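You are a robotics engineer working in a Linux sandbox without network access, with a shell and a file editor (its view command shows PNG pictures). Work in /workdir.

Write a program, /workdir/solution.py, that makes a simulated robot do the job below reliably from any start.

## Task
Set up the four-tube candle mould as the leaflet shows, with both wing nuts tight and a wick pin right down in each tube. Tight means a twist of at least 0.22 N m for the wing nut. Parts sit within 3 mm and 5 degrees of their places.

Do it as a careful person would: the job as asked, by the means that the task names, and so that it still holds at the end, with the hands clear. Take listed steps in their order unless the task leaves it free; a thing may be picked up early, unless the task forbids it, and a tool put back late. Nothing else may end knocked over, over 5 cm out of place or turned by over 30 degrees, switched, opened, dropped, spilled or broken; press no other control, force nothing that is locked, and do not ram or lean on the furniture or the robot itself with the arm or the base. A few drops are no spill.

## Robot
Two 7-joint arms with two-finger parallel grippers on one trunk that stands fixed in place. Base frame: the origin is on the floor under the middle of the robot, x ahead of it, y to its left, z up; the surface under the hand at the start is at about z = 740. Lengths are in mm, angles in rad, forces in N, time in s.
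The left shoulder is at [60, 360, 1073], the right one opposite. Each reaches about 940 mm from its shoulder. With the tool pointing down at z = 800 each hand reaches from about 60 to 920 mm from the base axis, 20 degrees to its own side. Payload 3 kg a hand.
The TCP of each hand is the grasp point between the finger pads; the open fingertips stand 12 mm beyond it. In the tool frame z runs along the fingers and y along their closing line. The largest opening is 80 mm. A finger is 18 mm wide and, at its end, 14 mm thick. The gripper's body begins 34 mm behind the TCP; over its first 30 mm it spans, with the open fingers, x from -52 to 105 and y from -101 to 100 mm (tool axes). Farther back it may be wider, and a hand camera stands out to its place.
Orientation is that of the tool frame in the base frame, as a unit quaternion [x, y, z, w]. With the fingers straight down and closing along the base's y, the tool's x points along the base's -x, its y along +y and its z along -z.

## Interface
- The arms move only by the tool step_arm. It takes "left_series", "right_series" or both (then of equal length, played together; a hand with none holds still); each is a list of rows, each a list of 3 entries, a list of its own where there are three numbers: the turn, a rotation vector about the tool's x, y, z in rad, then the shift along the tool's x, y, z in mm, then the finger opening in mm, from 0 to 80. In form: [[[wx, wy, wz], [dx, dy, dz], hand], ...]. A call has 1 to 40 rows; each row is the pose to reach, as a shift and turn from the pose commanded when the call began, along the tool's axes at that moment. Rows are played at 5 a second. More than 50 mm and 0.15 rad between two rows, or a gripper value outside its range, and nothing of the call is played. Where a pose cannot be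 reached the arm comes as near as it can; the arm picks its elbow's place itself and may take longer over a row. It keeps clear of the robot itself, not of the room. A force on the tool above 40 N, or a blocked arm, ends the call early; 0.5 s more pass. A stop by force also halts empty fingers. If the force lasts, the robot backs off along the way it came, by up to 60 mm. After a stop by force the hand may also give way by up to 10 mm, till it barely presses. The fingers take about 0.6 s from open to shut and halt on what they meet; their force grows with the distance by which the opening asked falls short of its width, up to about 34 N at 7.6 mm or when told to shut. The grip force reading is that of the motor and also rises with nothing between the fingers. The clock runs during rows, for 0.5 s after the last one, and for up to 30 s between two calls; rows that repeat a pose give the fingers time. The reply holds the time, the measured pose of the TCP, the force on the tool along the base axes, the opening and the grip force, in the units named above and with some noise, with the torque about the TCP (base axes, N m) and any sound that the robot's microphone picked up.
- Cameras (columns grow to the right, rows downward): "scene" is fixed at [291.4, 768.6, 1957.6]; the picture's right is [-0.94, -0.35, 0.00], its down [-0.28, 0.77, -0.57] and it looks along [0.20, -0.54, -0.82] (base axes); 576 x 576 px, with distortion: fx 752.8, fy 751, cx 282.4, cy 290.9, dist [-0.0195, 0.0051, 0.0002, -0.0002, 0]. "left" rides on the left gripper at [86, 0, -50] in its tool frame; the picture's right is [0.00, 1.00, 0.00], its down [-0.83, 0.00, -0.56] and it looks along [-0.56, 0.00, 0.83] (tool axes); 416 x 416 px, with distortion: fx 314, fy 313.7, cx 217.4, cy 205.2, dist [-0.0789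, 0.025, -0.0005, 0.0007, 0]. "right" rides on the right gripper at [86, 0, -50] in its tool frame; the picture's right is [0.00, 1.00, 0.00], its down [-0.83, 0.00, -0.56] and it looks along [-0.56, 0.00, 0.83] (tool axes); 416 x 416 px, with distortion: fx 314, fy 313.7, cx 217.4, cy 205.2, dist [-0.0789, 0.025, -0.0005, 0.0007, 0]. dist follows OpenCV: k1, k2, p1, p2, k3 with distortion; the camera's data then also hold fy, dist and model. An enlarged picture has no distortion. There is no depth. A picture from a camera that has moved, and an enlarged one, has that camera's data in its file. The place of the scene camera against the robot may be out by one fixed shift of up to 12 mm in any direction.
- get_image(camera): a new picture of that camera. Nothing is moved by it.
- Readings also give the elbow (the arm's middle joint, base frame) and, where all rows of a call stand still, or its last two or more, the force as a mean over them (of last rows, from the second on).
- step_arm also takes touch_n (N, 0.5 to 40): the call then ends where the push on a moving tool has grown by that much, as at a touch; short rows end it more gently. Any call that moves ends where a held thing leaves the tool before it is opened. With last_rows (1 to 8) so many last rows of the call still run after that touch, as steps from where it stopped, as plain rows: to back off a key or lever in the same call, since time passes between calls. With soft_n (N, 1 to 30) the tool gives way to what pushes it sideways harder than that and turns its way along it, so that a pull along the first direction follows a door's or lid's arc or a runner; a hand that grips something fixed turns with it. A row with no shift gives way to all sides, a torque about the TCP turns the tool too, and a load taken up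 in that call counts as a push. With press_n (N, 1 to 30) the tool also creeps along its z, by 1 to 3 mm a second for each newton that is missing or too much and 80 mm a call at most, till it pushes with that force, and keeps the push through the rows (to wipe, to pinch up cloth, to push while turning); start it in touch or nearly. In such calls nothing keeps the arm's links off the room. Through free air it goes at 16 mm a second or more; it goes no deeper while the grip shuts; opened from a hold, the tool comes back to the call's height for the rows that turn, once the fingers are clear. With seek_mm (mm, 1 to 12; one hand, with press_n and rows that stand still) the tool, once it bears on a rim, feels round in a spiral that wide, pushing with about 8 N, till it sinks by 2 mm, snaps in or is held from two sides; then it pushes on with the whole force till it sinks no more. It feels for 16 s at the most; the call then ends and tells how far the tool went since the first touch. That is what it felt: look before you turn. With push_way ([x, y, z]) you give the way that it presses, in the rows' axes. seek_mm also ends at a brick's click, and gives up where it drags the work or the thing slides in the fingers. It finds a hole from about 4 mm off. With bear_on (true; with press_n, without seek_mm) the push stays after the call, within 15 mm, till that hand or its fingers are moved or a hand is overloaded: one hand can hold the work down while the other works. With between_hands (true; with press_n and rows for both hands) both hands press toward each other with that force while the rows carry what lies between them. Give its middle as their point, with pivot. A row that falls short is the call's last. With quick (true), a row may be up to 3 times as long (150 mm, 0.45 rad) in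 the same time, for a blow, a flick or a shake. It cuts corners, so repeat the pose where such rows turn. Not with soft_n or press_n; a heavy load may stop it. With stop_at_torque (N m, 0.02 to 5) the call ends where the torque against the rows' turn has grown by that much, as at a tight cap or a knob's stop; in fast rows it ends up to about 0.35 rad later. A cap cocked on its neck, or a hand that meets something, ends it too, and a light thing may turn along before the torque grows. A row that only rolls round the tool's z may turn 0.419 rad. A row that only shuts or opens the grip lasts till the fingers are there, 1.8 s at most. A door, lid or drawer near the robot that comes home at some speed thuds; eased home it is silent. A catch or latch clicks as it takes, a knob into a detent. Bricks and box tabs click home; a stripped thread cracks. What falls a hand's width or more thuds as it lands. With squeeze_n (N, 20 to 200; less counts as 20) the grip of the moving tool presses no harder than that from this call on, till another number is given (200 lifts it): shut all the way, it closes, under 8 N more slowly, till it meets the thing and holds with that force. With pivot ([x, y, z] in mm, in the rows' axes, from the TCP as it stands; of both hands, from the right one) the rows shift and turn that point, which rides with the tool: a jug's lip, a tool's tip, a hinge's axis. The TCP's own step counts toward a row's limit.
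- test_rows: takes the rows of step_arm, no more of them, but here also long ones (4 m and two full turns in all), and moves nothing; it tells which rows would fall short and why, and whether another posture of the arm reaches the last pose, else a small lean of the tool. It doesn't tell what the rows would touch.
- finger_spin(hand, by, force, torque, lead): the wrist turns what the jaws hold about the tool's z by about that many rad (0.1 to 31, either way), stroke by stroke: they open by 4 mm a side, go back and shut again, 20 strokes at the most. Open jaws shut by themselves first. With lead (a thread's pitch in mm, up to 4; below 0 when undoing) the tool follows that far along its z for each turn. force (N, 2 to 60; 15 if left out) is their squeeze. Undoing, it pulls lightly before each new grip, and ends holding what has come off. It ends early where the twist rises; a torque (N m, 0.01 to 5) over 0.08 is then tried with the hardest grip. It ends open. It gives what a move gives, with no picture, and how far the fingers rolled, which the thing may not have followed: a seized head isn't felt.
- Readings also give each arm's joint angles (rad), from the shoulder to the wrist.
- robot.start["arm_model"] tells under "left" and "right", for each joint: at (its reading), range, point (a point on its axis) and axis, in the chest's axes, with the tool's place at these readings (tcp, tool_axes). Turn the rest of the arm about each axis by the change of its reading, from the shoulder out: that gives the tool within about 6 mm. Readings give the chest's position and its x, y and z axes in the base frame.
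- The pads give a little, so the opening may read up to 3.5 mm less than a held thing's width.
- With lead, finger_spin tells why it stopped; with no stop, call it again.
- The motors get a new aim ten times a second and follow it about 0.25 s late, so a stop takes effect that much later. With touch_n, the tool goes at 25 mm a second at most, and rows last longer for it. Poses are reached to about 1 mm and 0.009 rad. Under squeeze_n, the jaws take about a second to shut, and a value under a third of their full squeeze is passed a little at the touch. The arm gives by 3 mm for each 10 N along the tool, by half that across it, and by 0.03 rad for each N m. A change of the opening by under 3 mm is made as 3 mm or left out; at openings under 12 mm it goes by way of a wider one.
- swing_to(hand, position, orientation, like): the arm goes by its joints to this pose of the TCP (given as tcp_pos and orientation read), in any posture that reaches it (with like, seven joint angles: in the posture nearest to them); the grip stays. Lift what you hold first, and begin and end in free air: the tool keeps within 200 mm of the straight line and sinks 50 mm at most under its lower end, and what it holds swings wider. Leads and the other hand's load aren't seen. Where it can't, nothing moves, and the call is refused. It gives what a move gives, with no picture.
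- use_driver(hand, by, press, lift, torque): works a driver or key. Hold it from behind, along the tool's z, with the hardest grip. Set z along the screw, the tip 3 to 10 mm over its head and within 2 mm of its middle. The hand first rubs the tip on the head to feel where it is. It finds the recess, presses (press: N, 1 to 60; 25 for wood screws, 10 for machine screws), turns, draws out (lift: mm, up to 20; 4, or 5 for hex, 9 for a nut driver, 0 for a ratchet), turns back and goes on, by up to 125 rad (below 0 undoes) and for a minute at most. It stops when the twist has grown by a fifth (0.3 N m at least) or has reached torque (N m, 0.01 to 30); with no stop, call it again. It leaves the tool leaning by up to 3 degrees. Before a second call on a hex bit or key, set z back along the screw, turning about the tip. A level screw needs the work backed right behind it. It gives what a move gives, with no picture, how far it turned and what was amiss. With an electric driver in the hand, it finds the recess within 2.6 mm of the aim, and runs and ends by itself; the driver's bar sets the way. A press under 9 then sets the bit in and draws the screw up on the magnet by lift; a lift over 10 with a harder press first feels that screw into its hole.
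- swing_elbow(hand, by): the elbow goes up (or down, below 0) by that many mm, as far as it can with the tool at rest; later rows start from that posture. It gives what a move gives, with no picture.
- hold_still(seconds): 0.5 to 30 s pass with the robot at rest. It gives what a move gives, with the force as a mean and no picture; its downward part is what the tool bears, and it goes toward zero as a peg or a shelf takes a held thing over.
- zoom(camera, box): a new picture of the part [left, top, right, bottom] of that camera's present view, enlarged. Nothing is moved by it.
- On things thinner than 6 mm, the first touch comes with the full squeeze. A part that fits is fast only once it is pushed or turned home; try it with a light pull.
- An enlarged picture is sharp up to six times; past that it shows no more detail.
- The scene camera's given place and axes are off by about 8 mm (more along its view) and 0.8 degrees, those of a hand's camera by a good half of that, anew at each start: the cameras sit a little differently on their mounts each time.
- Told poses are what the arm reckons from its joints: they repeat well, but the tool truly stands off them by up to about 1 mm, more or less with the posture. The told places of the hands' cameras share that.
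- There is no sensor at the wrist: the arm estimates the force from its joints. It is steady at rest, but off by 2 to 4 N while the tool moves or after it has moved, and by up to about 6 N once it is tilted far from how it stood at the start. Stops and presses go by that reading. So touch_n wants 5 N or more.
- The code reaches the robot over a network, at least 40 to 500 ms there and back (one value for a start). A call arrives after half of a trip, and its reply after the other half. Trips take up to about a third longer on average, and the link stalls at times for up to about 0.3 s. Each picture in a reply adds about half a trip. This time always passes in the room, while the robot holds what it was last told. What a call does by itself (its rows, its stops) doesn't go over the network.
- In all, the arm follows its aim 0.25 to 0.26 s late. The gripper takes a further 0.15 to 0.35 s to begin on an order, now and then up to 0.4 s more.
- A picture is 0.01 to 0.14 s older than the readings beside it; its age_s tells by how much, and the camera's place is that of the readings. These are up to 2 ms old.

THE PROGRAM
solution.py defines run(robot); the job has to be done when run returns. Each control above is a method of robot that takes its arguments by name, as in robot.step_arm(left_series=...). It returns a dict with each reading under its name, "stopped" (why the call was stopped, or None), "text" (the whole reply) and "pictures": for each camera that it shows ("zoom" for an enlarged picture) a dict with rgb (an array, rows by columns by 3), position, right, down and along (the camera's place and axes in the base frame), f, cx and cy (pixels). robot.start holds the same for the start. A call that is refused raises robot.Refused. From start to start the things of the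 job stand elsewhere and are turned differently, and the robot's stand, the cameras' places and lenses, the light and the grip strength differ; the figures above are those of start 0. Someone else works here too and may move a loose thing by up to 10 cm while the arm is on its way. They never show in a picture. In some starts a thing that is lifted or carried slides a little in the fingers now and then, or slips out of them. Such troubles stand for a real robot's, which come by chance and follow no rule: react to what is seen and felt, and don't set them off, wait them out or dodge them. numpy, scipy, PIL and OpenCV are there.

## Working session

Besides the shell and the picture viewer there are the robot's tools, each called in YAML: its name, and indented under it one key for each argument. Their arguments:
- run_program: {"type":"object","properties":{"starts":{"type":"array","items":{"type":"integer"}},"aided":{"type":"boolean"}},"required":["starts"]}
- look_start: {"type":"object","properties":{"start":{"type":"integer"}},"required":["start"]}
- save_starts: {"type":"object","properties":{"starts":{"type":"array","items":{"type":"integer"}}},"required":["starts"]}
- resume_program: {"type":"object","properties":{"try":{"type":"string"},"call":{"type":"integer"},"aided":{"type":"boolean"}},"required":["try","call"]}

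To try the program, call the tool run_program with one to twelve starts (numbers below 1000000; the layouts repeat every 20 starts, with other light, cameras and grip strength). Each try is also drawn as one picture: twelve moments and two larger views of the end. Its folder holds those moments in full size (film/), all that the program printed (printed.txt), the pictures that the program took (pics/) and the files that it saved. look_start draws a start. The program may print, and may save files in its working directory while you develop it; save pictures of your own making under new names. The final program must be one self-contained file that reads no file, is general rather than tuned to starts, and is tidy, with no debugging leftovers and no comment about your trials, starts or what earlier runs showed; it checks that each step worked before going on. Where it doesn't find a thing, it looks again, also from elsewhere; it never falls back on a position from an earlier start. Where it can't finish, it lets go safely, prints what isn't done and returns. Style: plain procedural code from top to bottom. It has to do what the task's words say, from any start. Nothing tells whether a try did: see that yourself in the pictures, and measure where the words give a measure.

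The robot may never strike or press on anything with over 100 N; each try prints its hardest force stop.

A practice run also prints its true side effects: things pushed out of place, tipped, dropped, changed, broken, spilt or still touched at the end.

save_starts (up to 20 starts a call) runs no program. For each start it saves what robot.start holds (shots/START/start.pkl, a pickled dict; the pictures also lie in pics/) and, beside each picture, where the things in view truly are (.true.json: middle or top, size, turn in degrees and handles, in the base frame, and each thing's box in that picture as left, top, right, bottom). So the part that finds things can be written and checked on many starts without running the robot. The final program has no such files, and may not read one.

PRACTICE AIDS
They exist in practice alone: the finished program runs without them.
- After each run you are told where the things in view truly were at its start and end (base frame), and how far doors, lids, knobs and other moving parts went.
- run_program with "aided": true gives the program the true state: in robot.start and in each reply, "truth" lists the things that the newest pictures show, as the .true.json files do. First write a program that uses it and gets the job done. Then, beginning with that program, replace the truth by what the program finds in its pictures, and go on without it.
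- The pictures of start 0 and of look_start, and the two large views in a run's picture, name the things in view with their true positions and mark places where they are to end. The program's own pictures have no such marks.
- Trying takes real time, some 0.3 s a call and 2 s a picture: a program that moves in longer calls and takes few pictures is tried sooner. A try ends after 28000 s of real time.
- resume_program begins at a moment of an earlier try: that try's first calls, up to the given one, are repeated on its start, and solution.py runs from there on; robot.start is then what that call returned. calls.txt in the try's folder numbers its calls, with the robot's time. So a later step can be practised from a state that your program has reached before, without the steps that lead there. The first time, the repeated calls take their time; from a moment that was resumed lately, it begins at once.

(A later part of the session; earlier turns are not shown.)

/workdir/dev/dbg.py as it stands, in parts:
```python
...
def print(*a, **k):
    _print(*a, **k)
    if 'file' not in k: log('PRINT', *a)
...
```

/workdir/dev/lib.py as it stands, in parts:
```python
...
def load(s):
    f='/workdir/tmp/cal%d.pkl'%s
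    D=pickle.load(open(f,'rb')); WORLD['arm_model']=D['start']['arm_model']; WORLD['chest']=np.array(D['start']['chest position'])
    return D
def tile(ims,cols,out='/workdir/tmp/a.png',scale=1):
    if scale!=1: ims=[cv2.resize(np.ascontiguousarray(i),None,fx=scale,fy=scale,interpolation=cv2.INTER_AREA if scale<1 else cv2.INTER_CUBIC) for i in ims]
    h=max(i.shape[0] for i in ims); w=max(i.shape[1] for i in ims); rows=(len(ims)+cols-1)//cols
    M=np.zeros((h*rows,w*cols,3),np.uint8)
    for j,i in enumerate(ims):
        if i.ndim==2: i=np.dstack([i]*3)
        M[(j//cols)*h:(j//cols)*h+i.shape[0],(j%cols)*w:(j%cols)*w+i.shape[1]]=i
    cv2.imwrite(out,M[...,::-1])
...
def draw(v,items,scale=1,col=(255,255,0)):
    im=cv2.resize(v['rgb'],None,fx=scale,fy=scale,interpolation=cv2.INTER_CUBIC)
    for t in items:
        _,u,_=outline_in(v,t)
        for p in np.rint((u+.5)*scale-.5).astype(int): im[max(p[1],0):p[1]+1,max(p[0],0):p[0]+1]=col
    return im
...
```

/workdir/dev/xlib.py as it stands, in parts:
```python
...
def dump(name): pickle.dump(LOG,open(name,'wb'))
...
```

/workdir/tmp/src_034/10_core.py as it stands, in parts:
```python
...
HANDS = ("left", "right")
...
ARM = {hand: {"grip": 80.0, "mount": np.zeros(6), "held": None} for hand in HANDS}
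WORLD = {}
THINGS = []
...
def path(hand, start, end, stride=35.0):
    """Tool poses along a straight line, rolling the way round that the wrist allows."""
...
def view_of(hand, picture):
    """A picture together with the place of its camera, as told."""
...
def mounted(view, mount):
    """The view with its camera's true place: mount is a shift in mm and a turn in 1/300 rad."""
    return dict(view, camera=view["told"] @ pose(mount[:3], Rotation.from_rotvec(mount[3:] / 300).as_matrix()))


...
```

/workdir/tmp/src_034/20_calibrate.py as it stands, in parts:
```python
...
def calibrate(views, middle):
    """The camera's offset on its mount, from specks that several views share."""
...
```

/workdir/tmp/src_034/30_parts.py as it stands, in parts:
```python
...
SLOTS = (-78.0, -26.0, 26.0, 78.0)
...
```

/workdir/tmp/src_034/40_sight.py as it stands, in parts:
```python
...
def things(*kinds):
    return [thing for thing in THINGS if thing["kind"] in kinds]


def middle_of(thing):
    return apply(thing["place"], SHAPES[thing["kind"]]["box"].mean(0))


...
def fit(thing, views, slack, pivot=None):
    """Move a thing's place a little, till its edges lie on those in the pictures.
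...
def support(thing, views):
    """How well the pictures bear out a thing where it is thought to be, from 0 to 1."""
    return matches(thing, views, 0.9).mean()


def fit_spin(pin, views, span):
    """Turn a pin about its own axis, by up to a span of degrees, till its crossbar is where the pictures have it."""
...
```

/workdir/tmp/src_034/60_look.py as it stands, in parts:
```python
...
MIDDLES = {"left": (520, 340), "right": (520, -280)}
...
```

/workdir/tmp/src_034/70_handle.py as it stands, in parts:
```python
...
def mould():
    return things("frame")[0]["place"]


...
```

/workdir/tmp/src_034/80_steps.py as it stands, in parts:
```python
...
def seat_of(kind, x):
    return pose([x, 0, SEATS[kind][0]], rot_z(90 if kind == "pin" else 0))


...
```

View /workdir/tmp/a.png

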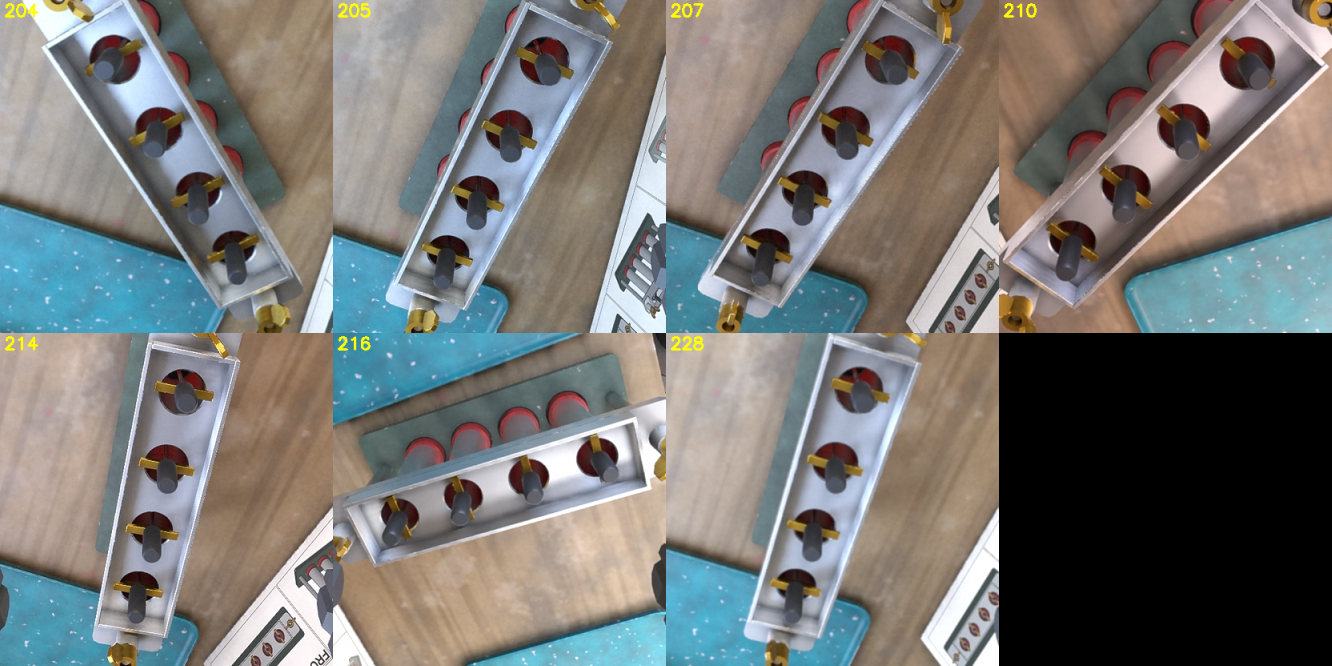

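run_program:
  starts: [241,242,243,249,252,255,258]

```text
start 241: the program ran to its end; ended at 1603 s after 719 calls; force stops 0; side effects: none; picture: runs/037_start241/film.png
truly, at the start (base frame, mm): mould frame middle [603.0, 121.0, 821.0], turned 32.0 degrees; tip former middle [425.0, 425.0, 759.0], turned -88.0 degrees; mould tube middle [565.0, 406.0, 799.0], turned -137.0 degrees; wick pin middle [500.0, -305.0, 826.0], turned -89.0 degrees; tip former middle [427.0, 299.0, 759.0], turned -109.0 degrees; mould tube middle [568.0, 346.0, 799.0], turned -88.0 degrees; wick pin middle [552.0, -304.0, 826.0], turned -89.0 degrees; tip former middle [496.0, 483.0, 759.0], turned 69.0 degrees; mould tube middle [635.0, 433.0, 799.0], turned -88.0 degrees; wick pin middle [604.0, -303.0, 826.0], turned -89.0 degrees; tip former middle [723.0, 425.0, 755.0], turned -159.0 degrees; mould tube middle [638.0, 348.0, 799.0], turned -88.0 degrees; wick pin middle [697.0, -309.0, 767.0], turned -8.0 degrees; pouring trough middle [556.0, -159.0, 756.0], turned 1.0 degrees; spacer middle [578.0, -218.0, 752.0], turned 127.0 degrees; spacer middle [625.0, -223.0, 752.0], turned 111.0 degrees
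truly, at the end (base frame, mm): mould frame middle [603.0, 121.0, 821.0], turned 32.0 degrees; tip former middle [580.0, 108.0, 761.0], turned -101.0 degrees; mould tube middle [580.0, 108.0, 819.0], turned -135.0 degrees; wick pin middle [580.0, 108.0, 832.0], turned -58.0 degrees; tip former middle [536.0, 80.0, 761.0], turned -107.0 degrees; mould tube middle [625.0, 135.0, 819.0], turned -40.0 degrees; wick pin middle [535.0, 80.0, 832.0], turned -58.0 degrees; tip former middle [669.0, 163.0, 761.0], turned -16.0 degrees; mould tube middle [537.0, 80.0, 819.0], turned -86.0 degrees; wick pin middle [625.0, 135.0, 832.0], turned -58.0 degrees; tip former middle [625.0, 135.0, 761.0], turned -21.0 degrees; mould tube middle [669.0, 163.0, 819.0], turned 155.0 degrees; wick pin middle [668.0, 163.0, 832.0], turned -57.0 degrees; pouring trough middle [602.0, 121.0, 881.0], turned 32.0 degrees; spacer middle [497.0, 54.0, 886.0], turned -67.0 degrees; spacer middle [708.0, 189.0, 886.0], turned -140.0 degrees
The mould is set up.

start 242: the program ran to its end; ended at 3871 s after 1297 calls; force stops 0; side effects: none; picture: runs/037_start242/film.png
truly, at the start (base frame, mm): mould frame middle [475.0, 0.0, 821.0], turned 174.0 degrees; tip former middle [343.0, 325.0, 759.0], turned -90.0 degrees; mould tube middle [471.0, 312.0, 799.0], turned -68.0 degrees; wick pin middle [392.0, -394.0, 826.0], turned -100.0 degrees; tip former middle [327.0, 218.0, 759.0], turned 87.0 degrees; mould tube middle [489.0, 225.0, 799.0], turned -79.0 degrees; wick pin middle [442.0, -403.0, 826.0], turned -100.0 degrees; tip former middle [623.0, 289.0, 755.0], turned 54.0 degrees; mould tube middle [553.0, 325.0, 799.0], turned -90.0 degrees; wick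 pin middle [493.0, -410.0, 826.0], turned -100.0 degrees; tip former middle [476.0, 385.0, 759.0], turned -7.0 degrees; mould tube middle [553.0, 240.0, 799.0], turned -90.0 degrees; wick pin middle [609.0, -407.0, 756.0], turned 149.0 degrees; pouring trough middle [472.0, -259.0, 756.0], turned -10.0 degrees; spacer middle [485.0, -342.0, 752.0], turned 83.0 degrees; spacer middle [584.0, -334.0, 752.0], turned -125.0 degrees
truly, at the end (base frame, mm): mould frame middle [475.0, 0.0, 821.0], turned 175.0 degrees; tip former middle [397.0, 7.0, 761.0], turned -140.0 degrees; mould tube middle [450.0, 2.0, 819.0], turned -104.0 degrees; wick pin middle [449.0, 2.0, 831.0], turned 84.0 degrees; tip former middle [553.0, -7.0, 761.0], turned -27.0 degrees; mould tube middle [397.0, 7.0, 819.0], turned -99.0 degrees; wick pin middle [500.0, -3.0, 831.0], turned -96.0 degrees; tip former middle [501.0, -3.0, 761.0], turned -175.0 degrees; mould tube middle [500.0, -3.0, 819.0], turned -125.0 degrees; wick pin middle [553.0, -7.0, 832.0], turned -95.0 degrees; tip former middle [450.0, 2.0, 761.0], turned -72.0 degrees; mould tube middle [554.0, -7.0, 819.0], turned 129.0 degrees; wick pin middle [608.0, -414.0, 778.0], turned 55.0 degrees; pouring trough middle [475.0, 0.0, 880.0], turned -5.0 degrees; spacer middle [351.0, 12.0, 885.0], turned 64.0 degrees; spacer middle [600.0, -12.0, 886.0], turned -131.0 degrees
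Setback: the fingers did not get hold of the pin
Setback: the pin does not sit right
Setback: the pin is no longer where it was seen
Setback: the pin is no longer where it was seen
Setback: the pin does not sit right
Setback: no pin can be brought to its seat
Setback: no pin can be brought to its seat
Setback: no pin can be brought to its seat
Setback: no pin can be brought to its seat
Stopped: too many setbacks with the pin
Not done: pin at +78 mm

start 243: the program ran to its end; ended at 1777 s after 762 calls; force stops 0; side effects: none; picture: runs/037_start243/film.png
truly, at the start (base frame, mm): mould frame middle [556.0, -10.0, 821.0], turned -79.0 degrees; tip former middle [397.0, 321.0, 759.0], turned -90.0 degrees; mould tube middle [554.0, 296.0, 799.0], turned -76.0 degrees; wick pin middle [446.0, -403.0, 826.0], turned -90.0 degrees; tip former middle [411.0, 213.0, 759.0], turned -60.0 degrees; mould tube middle [538.0, 237.0, 799.0], turned -90.0 degrees; wick pin middle [498.0, -404.0, 826.0], turned -90.0 degrees; tip former middle [479.0, 352.0, 759.0], turned 93.0 degrees; mould tube middle [610.0, 340.0, 799.0], turned 83.0 degrees; wick pin middle [550.0, -403.0, 826.0], turned -90.0 degrees; tip former middle [686.0, 220.0, 755.0], turned -43.0 degrees; mould tube middle [608.0, 237.0, 799.0], turned -90.0 degrees; wick pin middle [704.0, -371.0, 751.0], turned 134.0 degrees; pouring trough middle [503.0, -257.0, 756.0], turned 0.0 degrees; spacer middle [533.0, -351.0, 752.0], turned -93.0 degrees; spacer middle [556.0, -308.0, 752.0], turned -4.0 degrees
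truly, at the end (base frame, mm): mould frame middle [556.0, -10.0, 821.0], turned -79.0 degrees; tip former middle [561.0, -36.0, 761.0], turned -140.0 degrees; mould tube middle [550.0, 15.0, 819.0], turned -153.0 degrees; wick pin middle [571.0, -87.0, 831.0], turned 11.0 degrees; tip former middle [570.0, -87.0, 761.0], turned 25.0 degrees; mould tube middle [561.0, -36.0, 819.0], turned -126.0 degrees; wick pin middle [551.0, 15.0, 831.0], turned 10.0 degrees; tip former middle [551.0, 15.0, 761.0], turned 59.0 degrees; mould tube middle [541.0, 66.0, 819.0], turned 33.0 degrees; wick pin middle [562.0, -36.0, 831.0], turned 11.0 degrees; tip former middle [541.0, 66.0, 761.0], turned -18.0 degrees; mould tube middle [571.0, -87.0, 819.0], turned 56.0 degrees; wick pin middle [542.0, 66.0, 831.0], turned 11.0 degrees; pouring trough middle [556.0, -10.0, 880.0], turned 101.0 degrees; spacer middle [579.0, -133.0, 885.0], turned -162.0 degrees; spacer middle [533.0, 113.0, 885.0], turned 170.0 degrees
The mould is set up.

start 249: the program ran to its end; ended at 1568 s after 726 calls; force stops 0; side effects: none; picture: runs/037_start249/film.png
truly, at the start (base frame, mm): mould frame middle [601.0, -2.0, 821.0], turned 162.0 degrees; tip former middle [441.0, 388.0, 759.0], turned -90.0 degrees; mould tube middle [581.0, 388.0, 799.0], turned -90.0 degrees; wick pin middle [506.0, -360.0, 826.0], turned -90.0 degrees; tip former middle [421.0, 322.0, 759.0], turned 140.0 degrees; mould tube middle [580.0, 303.0, 799.0], turned -90.0 degrees; wick pin middle [557.0, -360.0, 826.0], turned -90.0 degrees; tip former middle [527.0, 388.0, 759.0], turned -180.0 degrees; mould tube middle [673.0, 406.0, 799.0], turned -81.0 degrees; wick pin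 middle [608.0, -358.0, 826.0], turned -90.0 degrees; tip former middle [508.0, 303.0, 759.0], turned -90.0 degrees; mould tube middle [670.0, 325.0, 799.0], turned 95.0 degrees; wick pin middle [741.0, -295.0, 753.0], turned 93.0 degrees; pouring trough middle [563.0, -213.0, 756.0], turned 0.0 degrees; spacer middle [598.0, -313.0, 752.0], turned -104.0 degrees; spacer middle [668.0, -289.0, 752.0], turned -91.0 degrees
truly, at the end (base frame, mm): mould frame middle [601.0, -3.0, 821.0], turned 162.0 degrees; tip former middle [676.0, -28.0, 761.0], turned 112.0 degrees; mould tube middle [676.0, -28.0, 819.0], turned 102.0 degrees; wick pin middle [576.0, 5.0, 831.0], turned -109.0 degrees; tip former middle [527.0, 22.0, 761.0], turned 74.0 degrees; mould tube middle [577.0, 5.0, 819.0], turned -138.0 degrees; wick pin middle [625.0, -11.0, 831.0], turned -108.0 degrees; tip former middle [577.0, 5.0, 761.0], turned 103.0 degrees; mould tube middle [626.0, -11.0, 819.0], turned -113.0 degrees; wick pin middle [527.0, 22.0, 831.0], turned -108.0 degrees; tip former middle [626.0, -11.0, 761.0], turned -168.0 degrees; mould tube middle [528.0, 22.0, 819.0], turned 62.0 degrees; wick pin middle [675.0, -28.0, 831.0], turned 72.0 degrees; pouring trough middle [601.0, -3.0, 880.0], turned -18.0 degrees; spacer middle [483.0, 36.0, 885.0], turned -167.0 degrees; spacer middle [720.0, -42.0, 885.0], turned 130.0 degrees
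The mould is set up.

start 252: the program ran to its end; ended at 1767 s after 740 calls; force stops 0; side effects: none; picture: runs/037_start252/film.png
truly, at the start (base frame, mm): mould frame middle [642.0, 167.0, 821.0], turned 7.0 degrees; tip former middle [483.0, 426.0, 759.0], turned -87.0 degrees; mould tube middle [668.0, 435.0, 799.0], turned 97.0 degrees; wick pin middle [546.0, -303.0, 826.0], turned -90.0 degrees; tip former middle [488.0, 341.0, 759.0], turned -87.0 degrees; mould tube middle [627.0, 349.0, 799.0], turned -87.0 degrees; wick pin middle [598.0, -304.0, 826.0], turned -90.0 degrees; tip former middle [580.0, 483.0, 759.0], turned 104.0 degrees; mould tube middle [773.0, 417.0, 795.0], turned 155.0 degrees; wick pin middle [648.0, -302.0, 826.0], turned -90.0 degrees; tip former middle [573.0, 352.0, 759.0], turned -90.0 degrees; mould tube middle [695.0, 365.0, 799.0], turned -88.0 degrees; wick pin middle [842.0, -259.0, 744.0], turned 32.0 degrees; pouring trough middle [603.0, -157.0, 756.0], turned 0.0 degrees; spacer middle [664.0, -240.0, 752.0], turned 39.0 degrees; spacer middle [708.0, -233.0, 752.0], turned -90.0 degrees
truly, at the end (base frame, mm): mould frame middle [642.0, 167.0, 821.0], turned 7.0 degrees; tip former middle [669.0, 170.0, 761.0], turned -125.0 degrees; mould tube middle [618.0, 164.0, 819.0], turned 75.0 degrees; wick pin middle [565.0, 159.0, 832.0], turned -83.0 degrees; tip former middle [565.0, 159.0, 761.0], turned -127.0 degrees; mould tube middle [721.0, 177.0, 819.0], turned 130.0 degrees; wick pin middle [617.0, 165.0, 832.0], turned -83.0 degrees; tip former middle [720.0, 177.0, 761.0], turned -39.0 degrees; mould tube middle [565.0, 159.0, 819.0], turned 132.0 degrees; wick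 pin middle [669.0, 171.0, 832.0], turned -82.0 degrees; tip former middle [617.0, 164.0, 761.0], turned 21.0 degrees; mould tube middle [669.0, 170.0, 819.0], turned -97.0 degrees; wick pin middle [720.0, 177.0, 832.0], turned -83.0 degrees; pouring trough middle [643.0, 168.0, 881.0], turned 7.0 degrees; spacer middle [519.0, 153.0, 886.0], turned 120.0 degrees; spacer middle [767.0, 182.0, 886.0], turned -98.0 degrees
The mould is set up.

start 255: the program ran to its end; ended at 1980 s after 926 calls; force stops 0; side effects: none; picture: runs/037_start255/film.png
truly, at the start (base frame, mm): mould frame middle [489.0, -17.0, 821.0], turned 132.0 degrees; tip former middle [325.0, 320.0, 759.0], turned -82.0 degrees; mould tube middle [476.0, 348.0, 799.0], turned -114.0 degrees; wick pin middle [402.0, -404.0, 826.0], turned -88.0 degrees; tip former middle [337.0, 236.0, 759.0], turned -82.0 degrees; mould tube middle [476.0, 255.0, 799.0], turned -82.0 degrees; wick pin middle [454.0, -402.0, 826.0], turned -88.0 degrees; tip former middle [392.0, 375.0, 759.0], turned -119.0 degrees; mould tube middle [544.0, 381.0, 799.0], turned 123.0 degrees; wick pin middle [504.0, -399.0, 826.0], turned -88.0 degrees; tip former middle [404.0, 245.0, 759.0], turned -82.0 degrees; mould tube middle [548.0, 280.0, 799.0], turned 14.0 degrees; wick pin middle [599.0, -381.0, 753.0], turned -171.0 degrees; pouring trough middle [454.0, -255.0, 756.0], turned 2.0 degrees; spacer middle [484.0, -323.0, 752.0], turned 119.0 degrees; spacer middle [561.0, -341.0, 752.0], turned -5.0 degrees
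truly, at the end (base frame, mm): mould frame middle [489.0, -18.0, 821.0], turned 132.0 degrees; tip former middle [471.0, 1.0, 761.0], turned -124.0 degrees; mould tube middle [471.0, 1.0, 819.0], turned -136.0 degrees; wick pin middle [437.0, 40.0, 831.0], turned 42.0 degrees; tip former middle [542.0, -75.0, 761.0], turned 127.0 degrees; mould tube middle [437.0, 40.0, 819.0], turned -146.0 degrees; wick pin middle [470.0, 3.0, 831.0], turned -137.0 degrees; tip former middle [437.0, 40.0, 761.0], turned -136.0 degrees; mould tube middle [542.0, -75.0, 819.0], turned -74.0 degrees; wick pin middle [507.0, -37.0, 831.0], turned -138.0 degrees; tip former middle [506.0, -37.0, 761.0], turned -9.0 degrees; mould tube middle [507.0, -37.0, 819.0], turned 21.0 degrees; wick pin middle [541.0, -74.0, 831.0], turned -138.0 degrees; pouring trough middle [489.0, -18.0, 880.0], turned -48.0 degrees; spacer middle [572.0, -110.0, 885.0], turned 149.0 degrees; spacer middle [405.0, 75.0, 885.0], turned 52.0 degrees
Setback: the left hand did not get through (stopped in row 4 (left hand): the held thing left the tool; the commanded pose is now the measured one)
Setback: the left hand did not get through (stopped in row 6 (left hand): the held thing left the tool; the commanded pose is now the measured one)
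Setback: the left hand did not get through (stopped in row 6 (left hand): the held thing left the tool; the commanded pose is now the measured one)
Setback: the right hand did not get through (stopped in row 5 (right hand): the held thing left the tool; the commanded pose is now the measured one)
Setback: the pin does not sit right
The mould is set up.

start 258: the program ran to its end; ended at 1430 s after 615 calls; force stops 0; side effects: none; picture: runs/037_start258/film.png
truly, at the start (base frame, mm): mould frame middle [535.0, 25.0, 821.0], turned 164.0 degrees; tip former middle [376.0, 418.0, 759.0], turned -86.0 degrees; mould tube middle [516.0, 428.0, 799.0], turned -86.0 degrees; wick pin middle [446.0, -303.0, 826.0], turned -90.0 degrees; tip former middle [537.0, 289.0, 759.0], turned -153.0 degrees; mould tube middle [521.0, 343.0, 799.0], turned -86.0 degrees; wick pin middle [498.0, -304.0, 826.0], turned -90.0 degrees; tip former middle [444.0, 423.0, 759.0], turned -86.0 degrees; mould tube middle [674.0, 466.0, 795.0], turned 24.0 degrees; wick pin middle [550.0, -303.0, 826.0], turned -90.0 degrees; tip former middle [612.0, 333.0, 759.0], turned -157.0 degrees; mould tube middle [593.0, 390.0, 799.0], turned 9.0 degrees; wick pin middle [602.0, -304.0, 826.0], turned -90.0 degrees; pouring trough middle [503.0, -157.0, 756.0], turned 0.0 degrees; spacer middle [553.0, -233.0, 752.0], turned -90.0 degrees; spacer middle [625.0, -236.0, 752.0], turned -49.0 degrees
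truly, at the end (base frame, mm): mould frame middle [535.0, 24.0, 821.0], turned 164.0 degrees; tip former middle [611.0, 3.0, 761.0], turned 106.0 degrees; mould tube middle [511.0, 31.0, 819.0], turned -147.0 degrees; wick pin middle [460.0, 47.0, 832.0], turned -106.0 degrees; tip former middle [511.0, 31.0, 761.0], turned 161.0 degrees; mould tube middle [611.0, 3.0, 819.0], turned 108.0 degrees; wick pin middle [510.0, 32.0, 832.0], turned -105.0 degrees; tip former middle [461.0, 46.0, 761.0], turned 165.0 degrees; mould tube middle [561.0, 17.0, 819.0], turned -21.0 degrees; wick pin middle [560.0, 18.0, 832.0], turned -106.0 degrees; tip former middle [561.0, 17.0, 761.0], turned -158.0 degrees; mould tube middle [461.0, 46.0, 819.0], turned -22.0 degrees; wick pin middle [610.0, 4.0, 832.0], turned -106.0 degrees; pouring trough middle [536.0, 25.0, 881.0], turned -16.0 degrees; spacer middle [415.0, 60.0, 886.0], turned -39.0 degrees; spacer middle [656.0, -10.0, 886.0], turned -94.0 degrees
The mould is set up.
```

```bash
cd /workdir; ls runs/037_start242/pics | grep -c png; ls runs/037_start242/pics | grep png | awk -F_ '$1>560' | sort -n | tr '\n' ' '; cat runs/037_start242/pics/$(ls runs/037_start242/pics | grep zoom.json | head -1)
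```

```text
289
563_zoom.png 573_zoom.png 582_zoom.png 591_zoom.png 597_zoom.png 601_zoom.png 606_zoom.png 617_right.png 620_right.png 624_right.png 628_right.png 633_zoom.png 641_zoom.png 643_zoom.png 647_zoom.png 653_zoom.png 662_zoom.png 664_zoom.png 668_zoom.png 677_zoom.png 684_zoom.png 686_zoom.png 691_zoom.png 700_zoom.png 706_right.png 709_right.png 712_right.png 716_right.png 721_right.png 724_right.png 727_right.png 730_right.png 734_right.png 738_right.png 742_right.png 745_right.png 749_right.png 753_right.png 756_right.png 759_right.png 763_right.png 766_right.png 770_right.png 773_right.png 782_left.png 785_left.png 788_left.png 791_left.png 795_left.png 798_left.png 802_left.png 805_left.png 810_zoom.png 821_right.png 825_right.png 828_right.png 831_right.png 834_right.png 837_right.png 840_right.png 843_right.png 848_right.png 851_right.png 855_right.png 858_right.png 866_left.png 869_left.png 872_left.png 875_left.png 880_left.png 884_left.png 887_left.png 891_left.png 899_right.png 902_right.png 905_right.png 908_right.png 913_right.png 917_right.png 921_right.png 924_right.png 927_zoom.png 931_zoom.png 937_left.png 940_left.png 943_left.png 947_left.png 952_left.png 955_left.png 958_left.png 961_left.png 965_zoom.png 976_zoom.png 985_zoom.png 987_zoom.png 991_zoom.png 1001_zoom.png 1008_zoom.png 1010_zoom.png 1014_zoom.png 1021_left.png 1024_left.png 1027_left.png 1030_left.png 1033_left.png 1036_left.png 1040_left.png 1043_left.png 1047_left.png 1050_left.png 1053_left.png 1056_left.png 1061_left.png 1064_left.png 1067_left.png 1070_left.png 1080_right.png 1083_right.png 1087_right.png 1090_right.png 1093_right.png 1096_right.png 1099_right.png 1102_right.png 1107_right.png 1111_right.png 1115_right.png 1118_right.png 1121_right.png 1124_right.png 1127_right.png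 1130_right.png 1138_left.png 1141_left.png 1144_left.png 1147_left.png 1151_left.png 1154_left.png 1158_left.png 1161_left.png 1165_left.png 1168_left.png 1171_left.png 1175_left.png 1179_left.png 1183_left.png 1186_left.png 1189_left.png 1198_right.png 1201_right.png 1206_right.png 1209_right.png 1212_right.png 1215_right.png 1218_right.png 1221_right.png 1225_right.png 1229_right.png 1233_right.png 1236_right.png 1239_right.png 1242_right.png 1245_right.png 1248_right.png 1257_left.png 1260_left.png 1263_left.png 1266_left.png 1269_left.png 1272_left.png 1276_left.png 1279_left.png 1283_left.png 1286_left.png 1289_left.png 1293_left.png 1297_left.png 1300_left.png 1304_left.png 1307_left.png 1316_right.png 1319_right.png 1323_right.png 1326_right.png 1329_right.png 1332_right.png 1335_right.png 1338_right.png 1342_right.png 1346_right.png 1350_right.png 1353_right.png 1357_right.png 1360_right.png 1363_right.png 1366_right.png {"position": [265.2, 253.3, 876.6], "right": [0.5031, 0.8642, -0.0012], "down": [0.8016, -0.4661, 0.3745], "along": [0.3232, -0.1894, -0.9272], "f": 1006.6, "cx": 170.2, "cy": 52.1, "age_s": 0.043}
```

View /workdir/runs/037_start242/film.png

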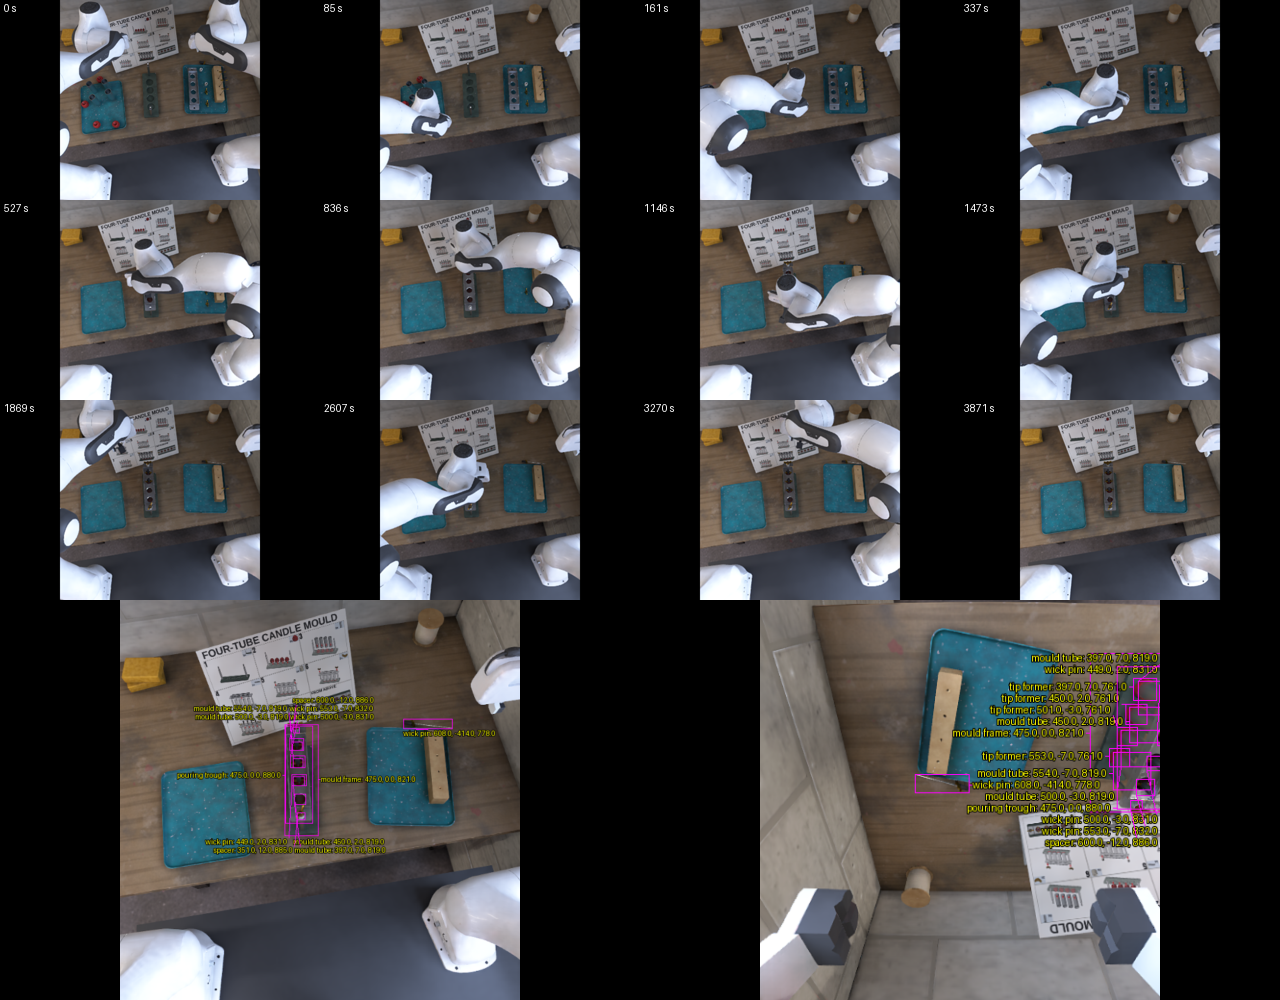

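```bash
cd /workdir; cat > tmp/pics.py <<'E'
import sys,glob; sys.path.insert(0,'dev')
from lib import *
ims=[]
for n in sys.argv[4:]:
    f=glob.glob('runs/%s/pics/%s_*.png'%(sys.argv[1],n))[0]; im=cv2.imread(f)[...,::-1].copy(); im=(255*(im/255.)**0.75).astype(np.uint8); cv2.putText(im,n,(5,20),0,.7,(255,255,0),2); ims.append(im)
tile(ims,int(sys.argv[2]),scale=float(sys.argv[3]))
E
python tmp/pics.py 037_start242 4 0.9 597 601 606 617 620 624 628 691 700 810 1010 1014; sed -n 548,575p runs/037_start242/calls.txt | tr '\n' ';'
```

```text
548 1198.8 s swing_to;549 1200.5 s swing_to;550 1201.9 s step_arm;551 1202.2 s zoom;552 1233.8 s step_arm;553 1235.5 s swing_to;554 1236.9 s step_arm;555 1237.2 s zoom;556 1241.1 s step_arm;557 1242.7 s step_arm;558 1245.1 s step_arm;559 1248.1 s step_arm;560 1249.9 s step_arm;561 1251.3 s step_arm;562 1253.6 s hold_still;563 1269.8 s step_arm;564 1271.8 s swing_to;565 1273.2 s step_arm;566 1273.5 s get_image;567 1275.9 s swing_to;568 1277.3 s step_arm;569 1277.6 s get_image;570 1280.8 s swing_to;571 1283.7 s swing_to;572 1285.1 s step_arm;573 1285.4 s get_image;574 1287.7 s swing_to;575 1289.6 s swing_to;
```

View /workdir/tmp/a.png

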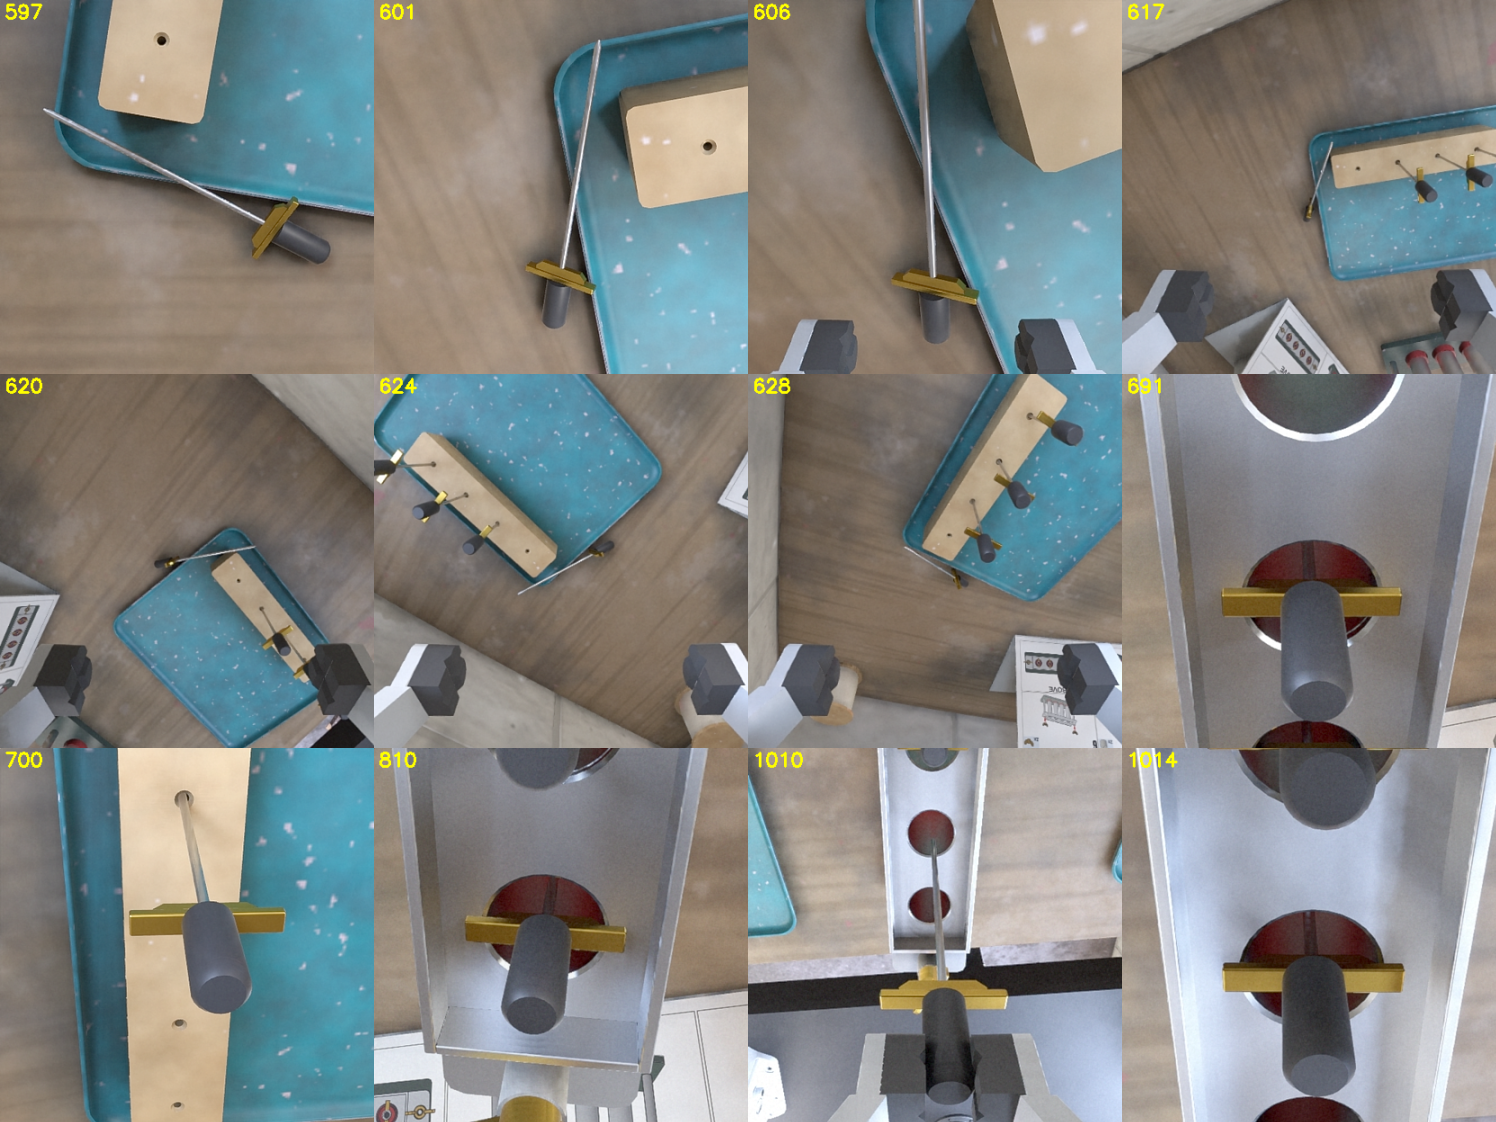

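```bash
cd /workdir; export OMP_NUM_THREADS=1 OPENBLAS_NUM_THREADS=1; cat dev/mk_find.py; ls runs/037_start242/pics | sort -n | grep png | head -20 | tr '\n' ' '; ls runs/035_start182/state_*
```

```text
import sys,re,json,os; sys.path.insert(0,'dev')
from lib import *
for run in sorted(glob.glob('runs/%s_start*'%sys.argv[1])):
    if not os.path.exists(run+'/log.txt') or not glob.glob(run+'/state_*'): continue
    L=open(run+'/log.txt').read().split('\n')
    if any('RESTORED' in l for l in L): continue
    calls=[int(l.split()[0]) for l in open(run+'/calls.txt') if 'get_image' in l]
    pics=sorted([f for f in glob.glob(run+'/pics/*.png') if 'zoom' not in f and '/000_' not in f],key=lambda f:int(os.path.basename(f).split('_')[0]))
    if len(calls)!=len(pics): print(run,'count',len(calls),len(pics)); 
    S=pickle.load(open(sorted(glob.glob(run+'/state_*'))[0],'rb')); ARM.update(S['ARM']); last=None; prev=24; cnt=0
    for l in L:
        m=re.match(r'\[(\d+) \d+\]\s+fit#(\d+)',l)
        if m: last=int(m[2])
        m=re.match(r'\[(\d+) \d+\] search (\w+) (\d) (.*)',l)
        if m and int(m[1])>26 and last and (cnt<14 or m[2]=="trough" and cnt<20):
            n=int(m[1]); views=[]
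            if n!=prev: lo,prev=prev,n
            for c,f in list(zip(calls,pics)):
                if lo<c<=n:
                    h='left' if 'left' in f else 'right'; J=json.load(open(f[:-3]+'json')); J['rgb']=cv2.imread(f)[...,::-1].copy(); v=view_of(h,J); lens=ARM[h]['lens']
                    v['tool']=v['told']@np.linalg.inv(lens['told'])@lens['tool']; v['opening']=80; views.append(mounted(v,ARM[h]['mount']))
            fp='%s/fits/%03d.pkl'%(run,last)
            if not views or not os.path.exists(fp): continue
            F=pickle.load(open(fp,'rb')); c=views[0]['camera']; spot=(c[:3,3]+c[:3,2]*(TRAY-c[2,3])/c[2,2])[:2]
            T=[t for t in F['THINGS'] if not (t is F['me'] and t['kind']==m[2] and 'seat' not in t)]
            if m[2]=='frame': T=[t for t in T if t['kind']!='frame']
            pickle.dump(dict(views=views[-4:],THINGS=T,kind=m[2],count=int(m[3]),was=m[4],spot=spot,WORLD=S['WORLD']),open('tmp/find/%s_%04d_%s.pkl'%(run[5:].replace('start',''),n,m[2]),'wb')); cnt+=1
000_left.png 000_right.png 000_scene.png 005_left.png 006_right.png 008_left.png 009_right.png 012_left.png 013_right.png 015_left.png 016_right.png 021_left.png 022_right.png 025_left.png 029_right.png 037_zoom.png 047_zoom.png 050_zoom.png 055_zoom.png 063_zoom.png runs/035_start182/state_0024.pkl
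runs/035_start182/state_0044.pkl
runs/035_start182/state_0064.pkl
runs/035_start182/state_0083.pkl
runs/035_start182/state_0104.pkl
runs/035_start182/state_0123.pkl
runs/035_start182/state_0143.pkl
runs/035_start182/state_0161.pkl
runs/035_start182/state_0178.pkl
runs/035_start182/state_0210.pkl
runs/035_start182/state_0227.pkl
runs/035_start182/state_0261.pkl
runs/035_start182/state_0395.pkl
runs/035_start182/state_0538.pkl
runs/035_start182/state_0642.pkl
runs/035_start182/state_0662.pkl
runs/035_start182/state_0682.pkl
runs/035_start182/state_0714.pkl
```

```bash
cd /workdir; export OMP_NUM_THREADS=1 OPENBLAS_NUM_THREADS=1; cat > tmp/r242.py <<'E'
import sys,json,os; sys.path.insert(0,'dev')
from lib import *
RUN='037_start242'
S=pickle.load(open('runs/035_start182/state_0538.pkl','rb')); ARM.update(S['ARM']); WORLD.update(S['WORLD']); THINGS[:]=S['THINGS']
def V(n,h='right',opening=80,raw=False):
    f=glob.glob('runs/%s/pics/%03d_*.png'%(RUN,n))[0]; J=json.load(open(f[:-3]+'json')); J['rgb']=cv2.imread(f)[...,::-1].copy(); v=view_of(h,J); lens=ARM[h]['lens']
    v['tool']=v['told']@np.linalg.inv(lens['told'])@lens['tool']; v['opening']=opening; return mounted(v,np.zeros(6) if raw else ARM[h]['mount'])
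if not os.path.exists('tmp/m242.pkl'):
    M={'left':calibrate([V(n,'left',raw=True) for n in (5,8,12,15,21,25)],MIDDLES['left']),'right':calibrate([V(n,raw=True) for n in (6,9,13,16,22,29)],MIDDLES['right'])}; pickle.dump(M,open('tmp/m242.pkl','wb'))
for h,m in pickle.load(open('tmp/m242.pkl','rb')).items(): ARM[h]['mount']=m
E
cat > tmp/h7.py <<'E'
exec(open('tmp/r242.py').read())
print(ARM['right']['mount'],ARM['left']['mount'])
ims=[]
pins=things('pin'); print([middle_of(p) for p in pins])
for n,h,x in ((647,'right',None),(668,'right',-78),(691,'right',-26),(700,'right',None),(810,'left',-78),(965,'left',-78),(991,'left',-26),(1014,'right',26)):
    v=V(n,h,23); print(n,v['tool'][:3,3],end=' ')
    if x is None: 
        p=dict(min(pins,key=lambda p:np.linalg.norm((p['place']-v['tool'])[:2,3]))); sl=np.array(p['slack'])*[1,1,.25,1,1,1]
    else:
        x=min(SLOTS,key=lambda x:np.linalg.norm((mould()@seat_of('pin',x)-v['tool'])[:2,3])); p={'kind':'pin','place':mould()@seat_of('pin',x)}; sl=(1.5,1.5,2,3,3,3)
    keep=THINGS[:]; THINGS[:]=[t for t in THINGS if t['kind']!='pin']; g=p['place']
    for hh in HANDS:
        v=V(n,hh,23); p['place']=g; fit(p,[v],sl); fit_spin(p,[v],90); d=np.linalg.inv(g)@p['place']; print(hh,d[:3,3],np.degrees(Rotation.from_matrix(d[:3,:3]).as_rotvec()),'%.2f'%support(p,[v]),end=' | ')
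        if hh=='right': ims.append(draw(v,[p],1))
    print(); THINGS[:]=keep
tile(ims,4)
E
python tmp/h7.py
```

```text
[-2.28  0.55  2.02 -0.45  0.02  0.93] [-4.91  1.19  5.43  2.57  0.08 -0.61]
[array([ 609.04, -406.51,  757.3 ]), array([ 493.55, -409.81,  826.82]), array([ 442.5 , -403.24,  826.48]), array([ 391.78, -394.18,  827.01])]
647 [552.96  -6.55 944.55] left [ 0.  0. -0.] [-0. -0.  0.] 0.00 | right [ 0.  0. -0.] [-0. -0.  0.] 0.00 | 
668 [500.09  -2.19 944.85] left [ 2.8   0.55 -4.06] [ -0.51  -0.14 -12.55] 0.72 | right [ 0.23 -0.62 -0.9 ] [ -0.01   0.07 -12.72] 0.73 | 
691 [498.96  -3.3  943.74] left [-0.48 -0.94 -2.04] [ 0.35 -0.18  0.17] 0.72 | right [-3.04 -2.24  1.26] [ 0.94 -0.03 -0.09] 0.73 | 
700 [ 393.15 -406.5   955.92] left [-3.73 -1.68 -2.42] [-2.37 -1.62  0.47] 0.79 | right [-1.28 -1.61 -0.73] [-2.13 -1.65  0.16] 0.79 | 
810 [551.61   3.67 957.45] left [-1.23 -0.57 -1.36] [ 0.4  -0.24  0.29] 0.70 | right [-4.21 -1.61  1.28] [ 0.87 -0.06  0.11] 0.70 | 
965 [832.62 498.88 967.2 ] left [0. 0. 0.] [ 0.  0. -0.] 0.00 | right [0. 0. 0.] [ 0.  0. -0.] 0.00 | 
991 [449.02   0.88 945.34] left [-2.44 -1.33 -3.14] [-0.22  0.03 -9.38] 0.69 | right [ 0.15 -0.44 -0.21] [-0.55 -0.1  -9.66] 0.67 | 
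1014 [450.4    4.56 944.82] left [ 0.48 -0.52 -1.52] [-0.71 -0.17 -0.19] 0.66 | right [3.08 0.58 1.58] [-1.09 -0.32 -0.49] 0.67 | 
```

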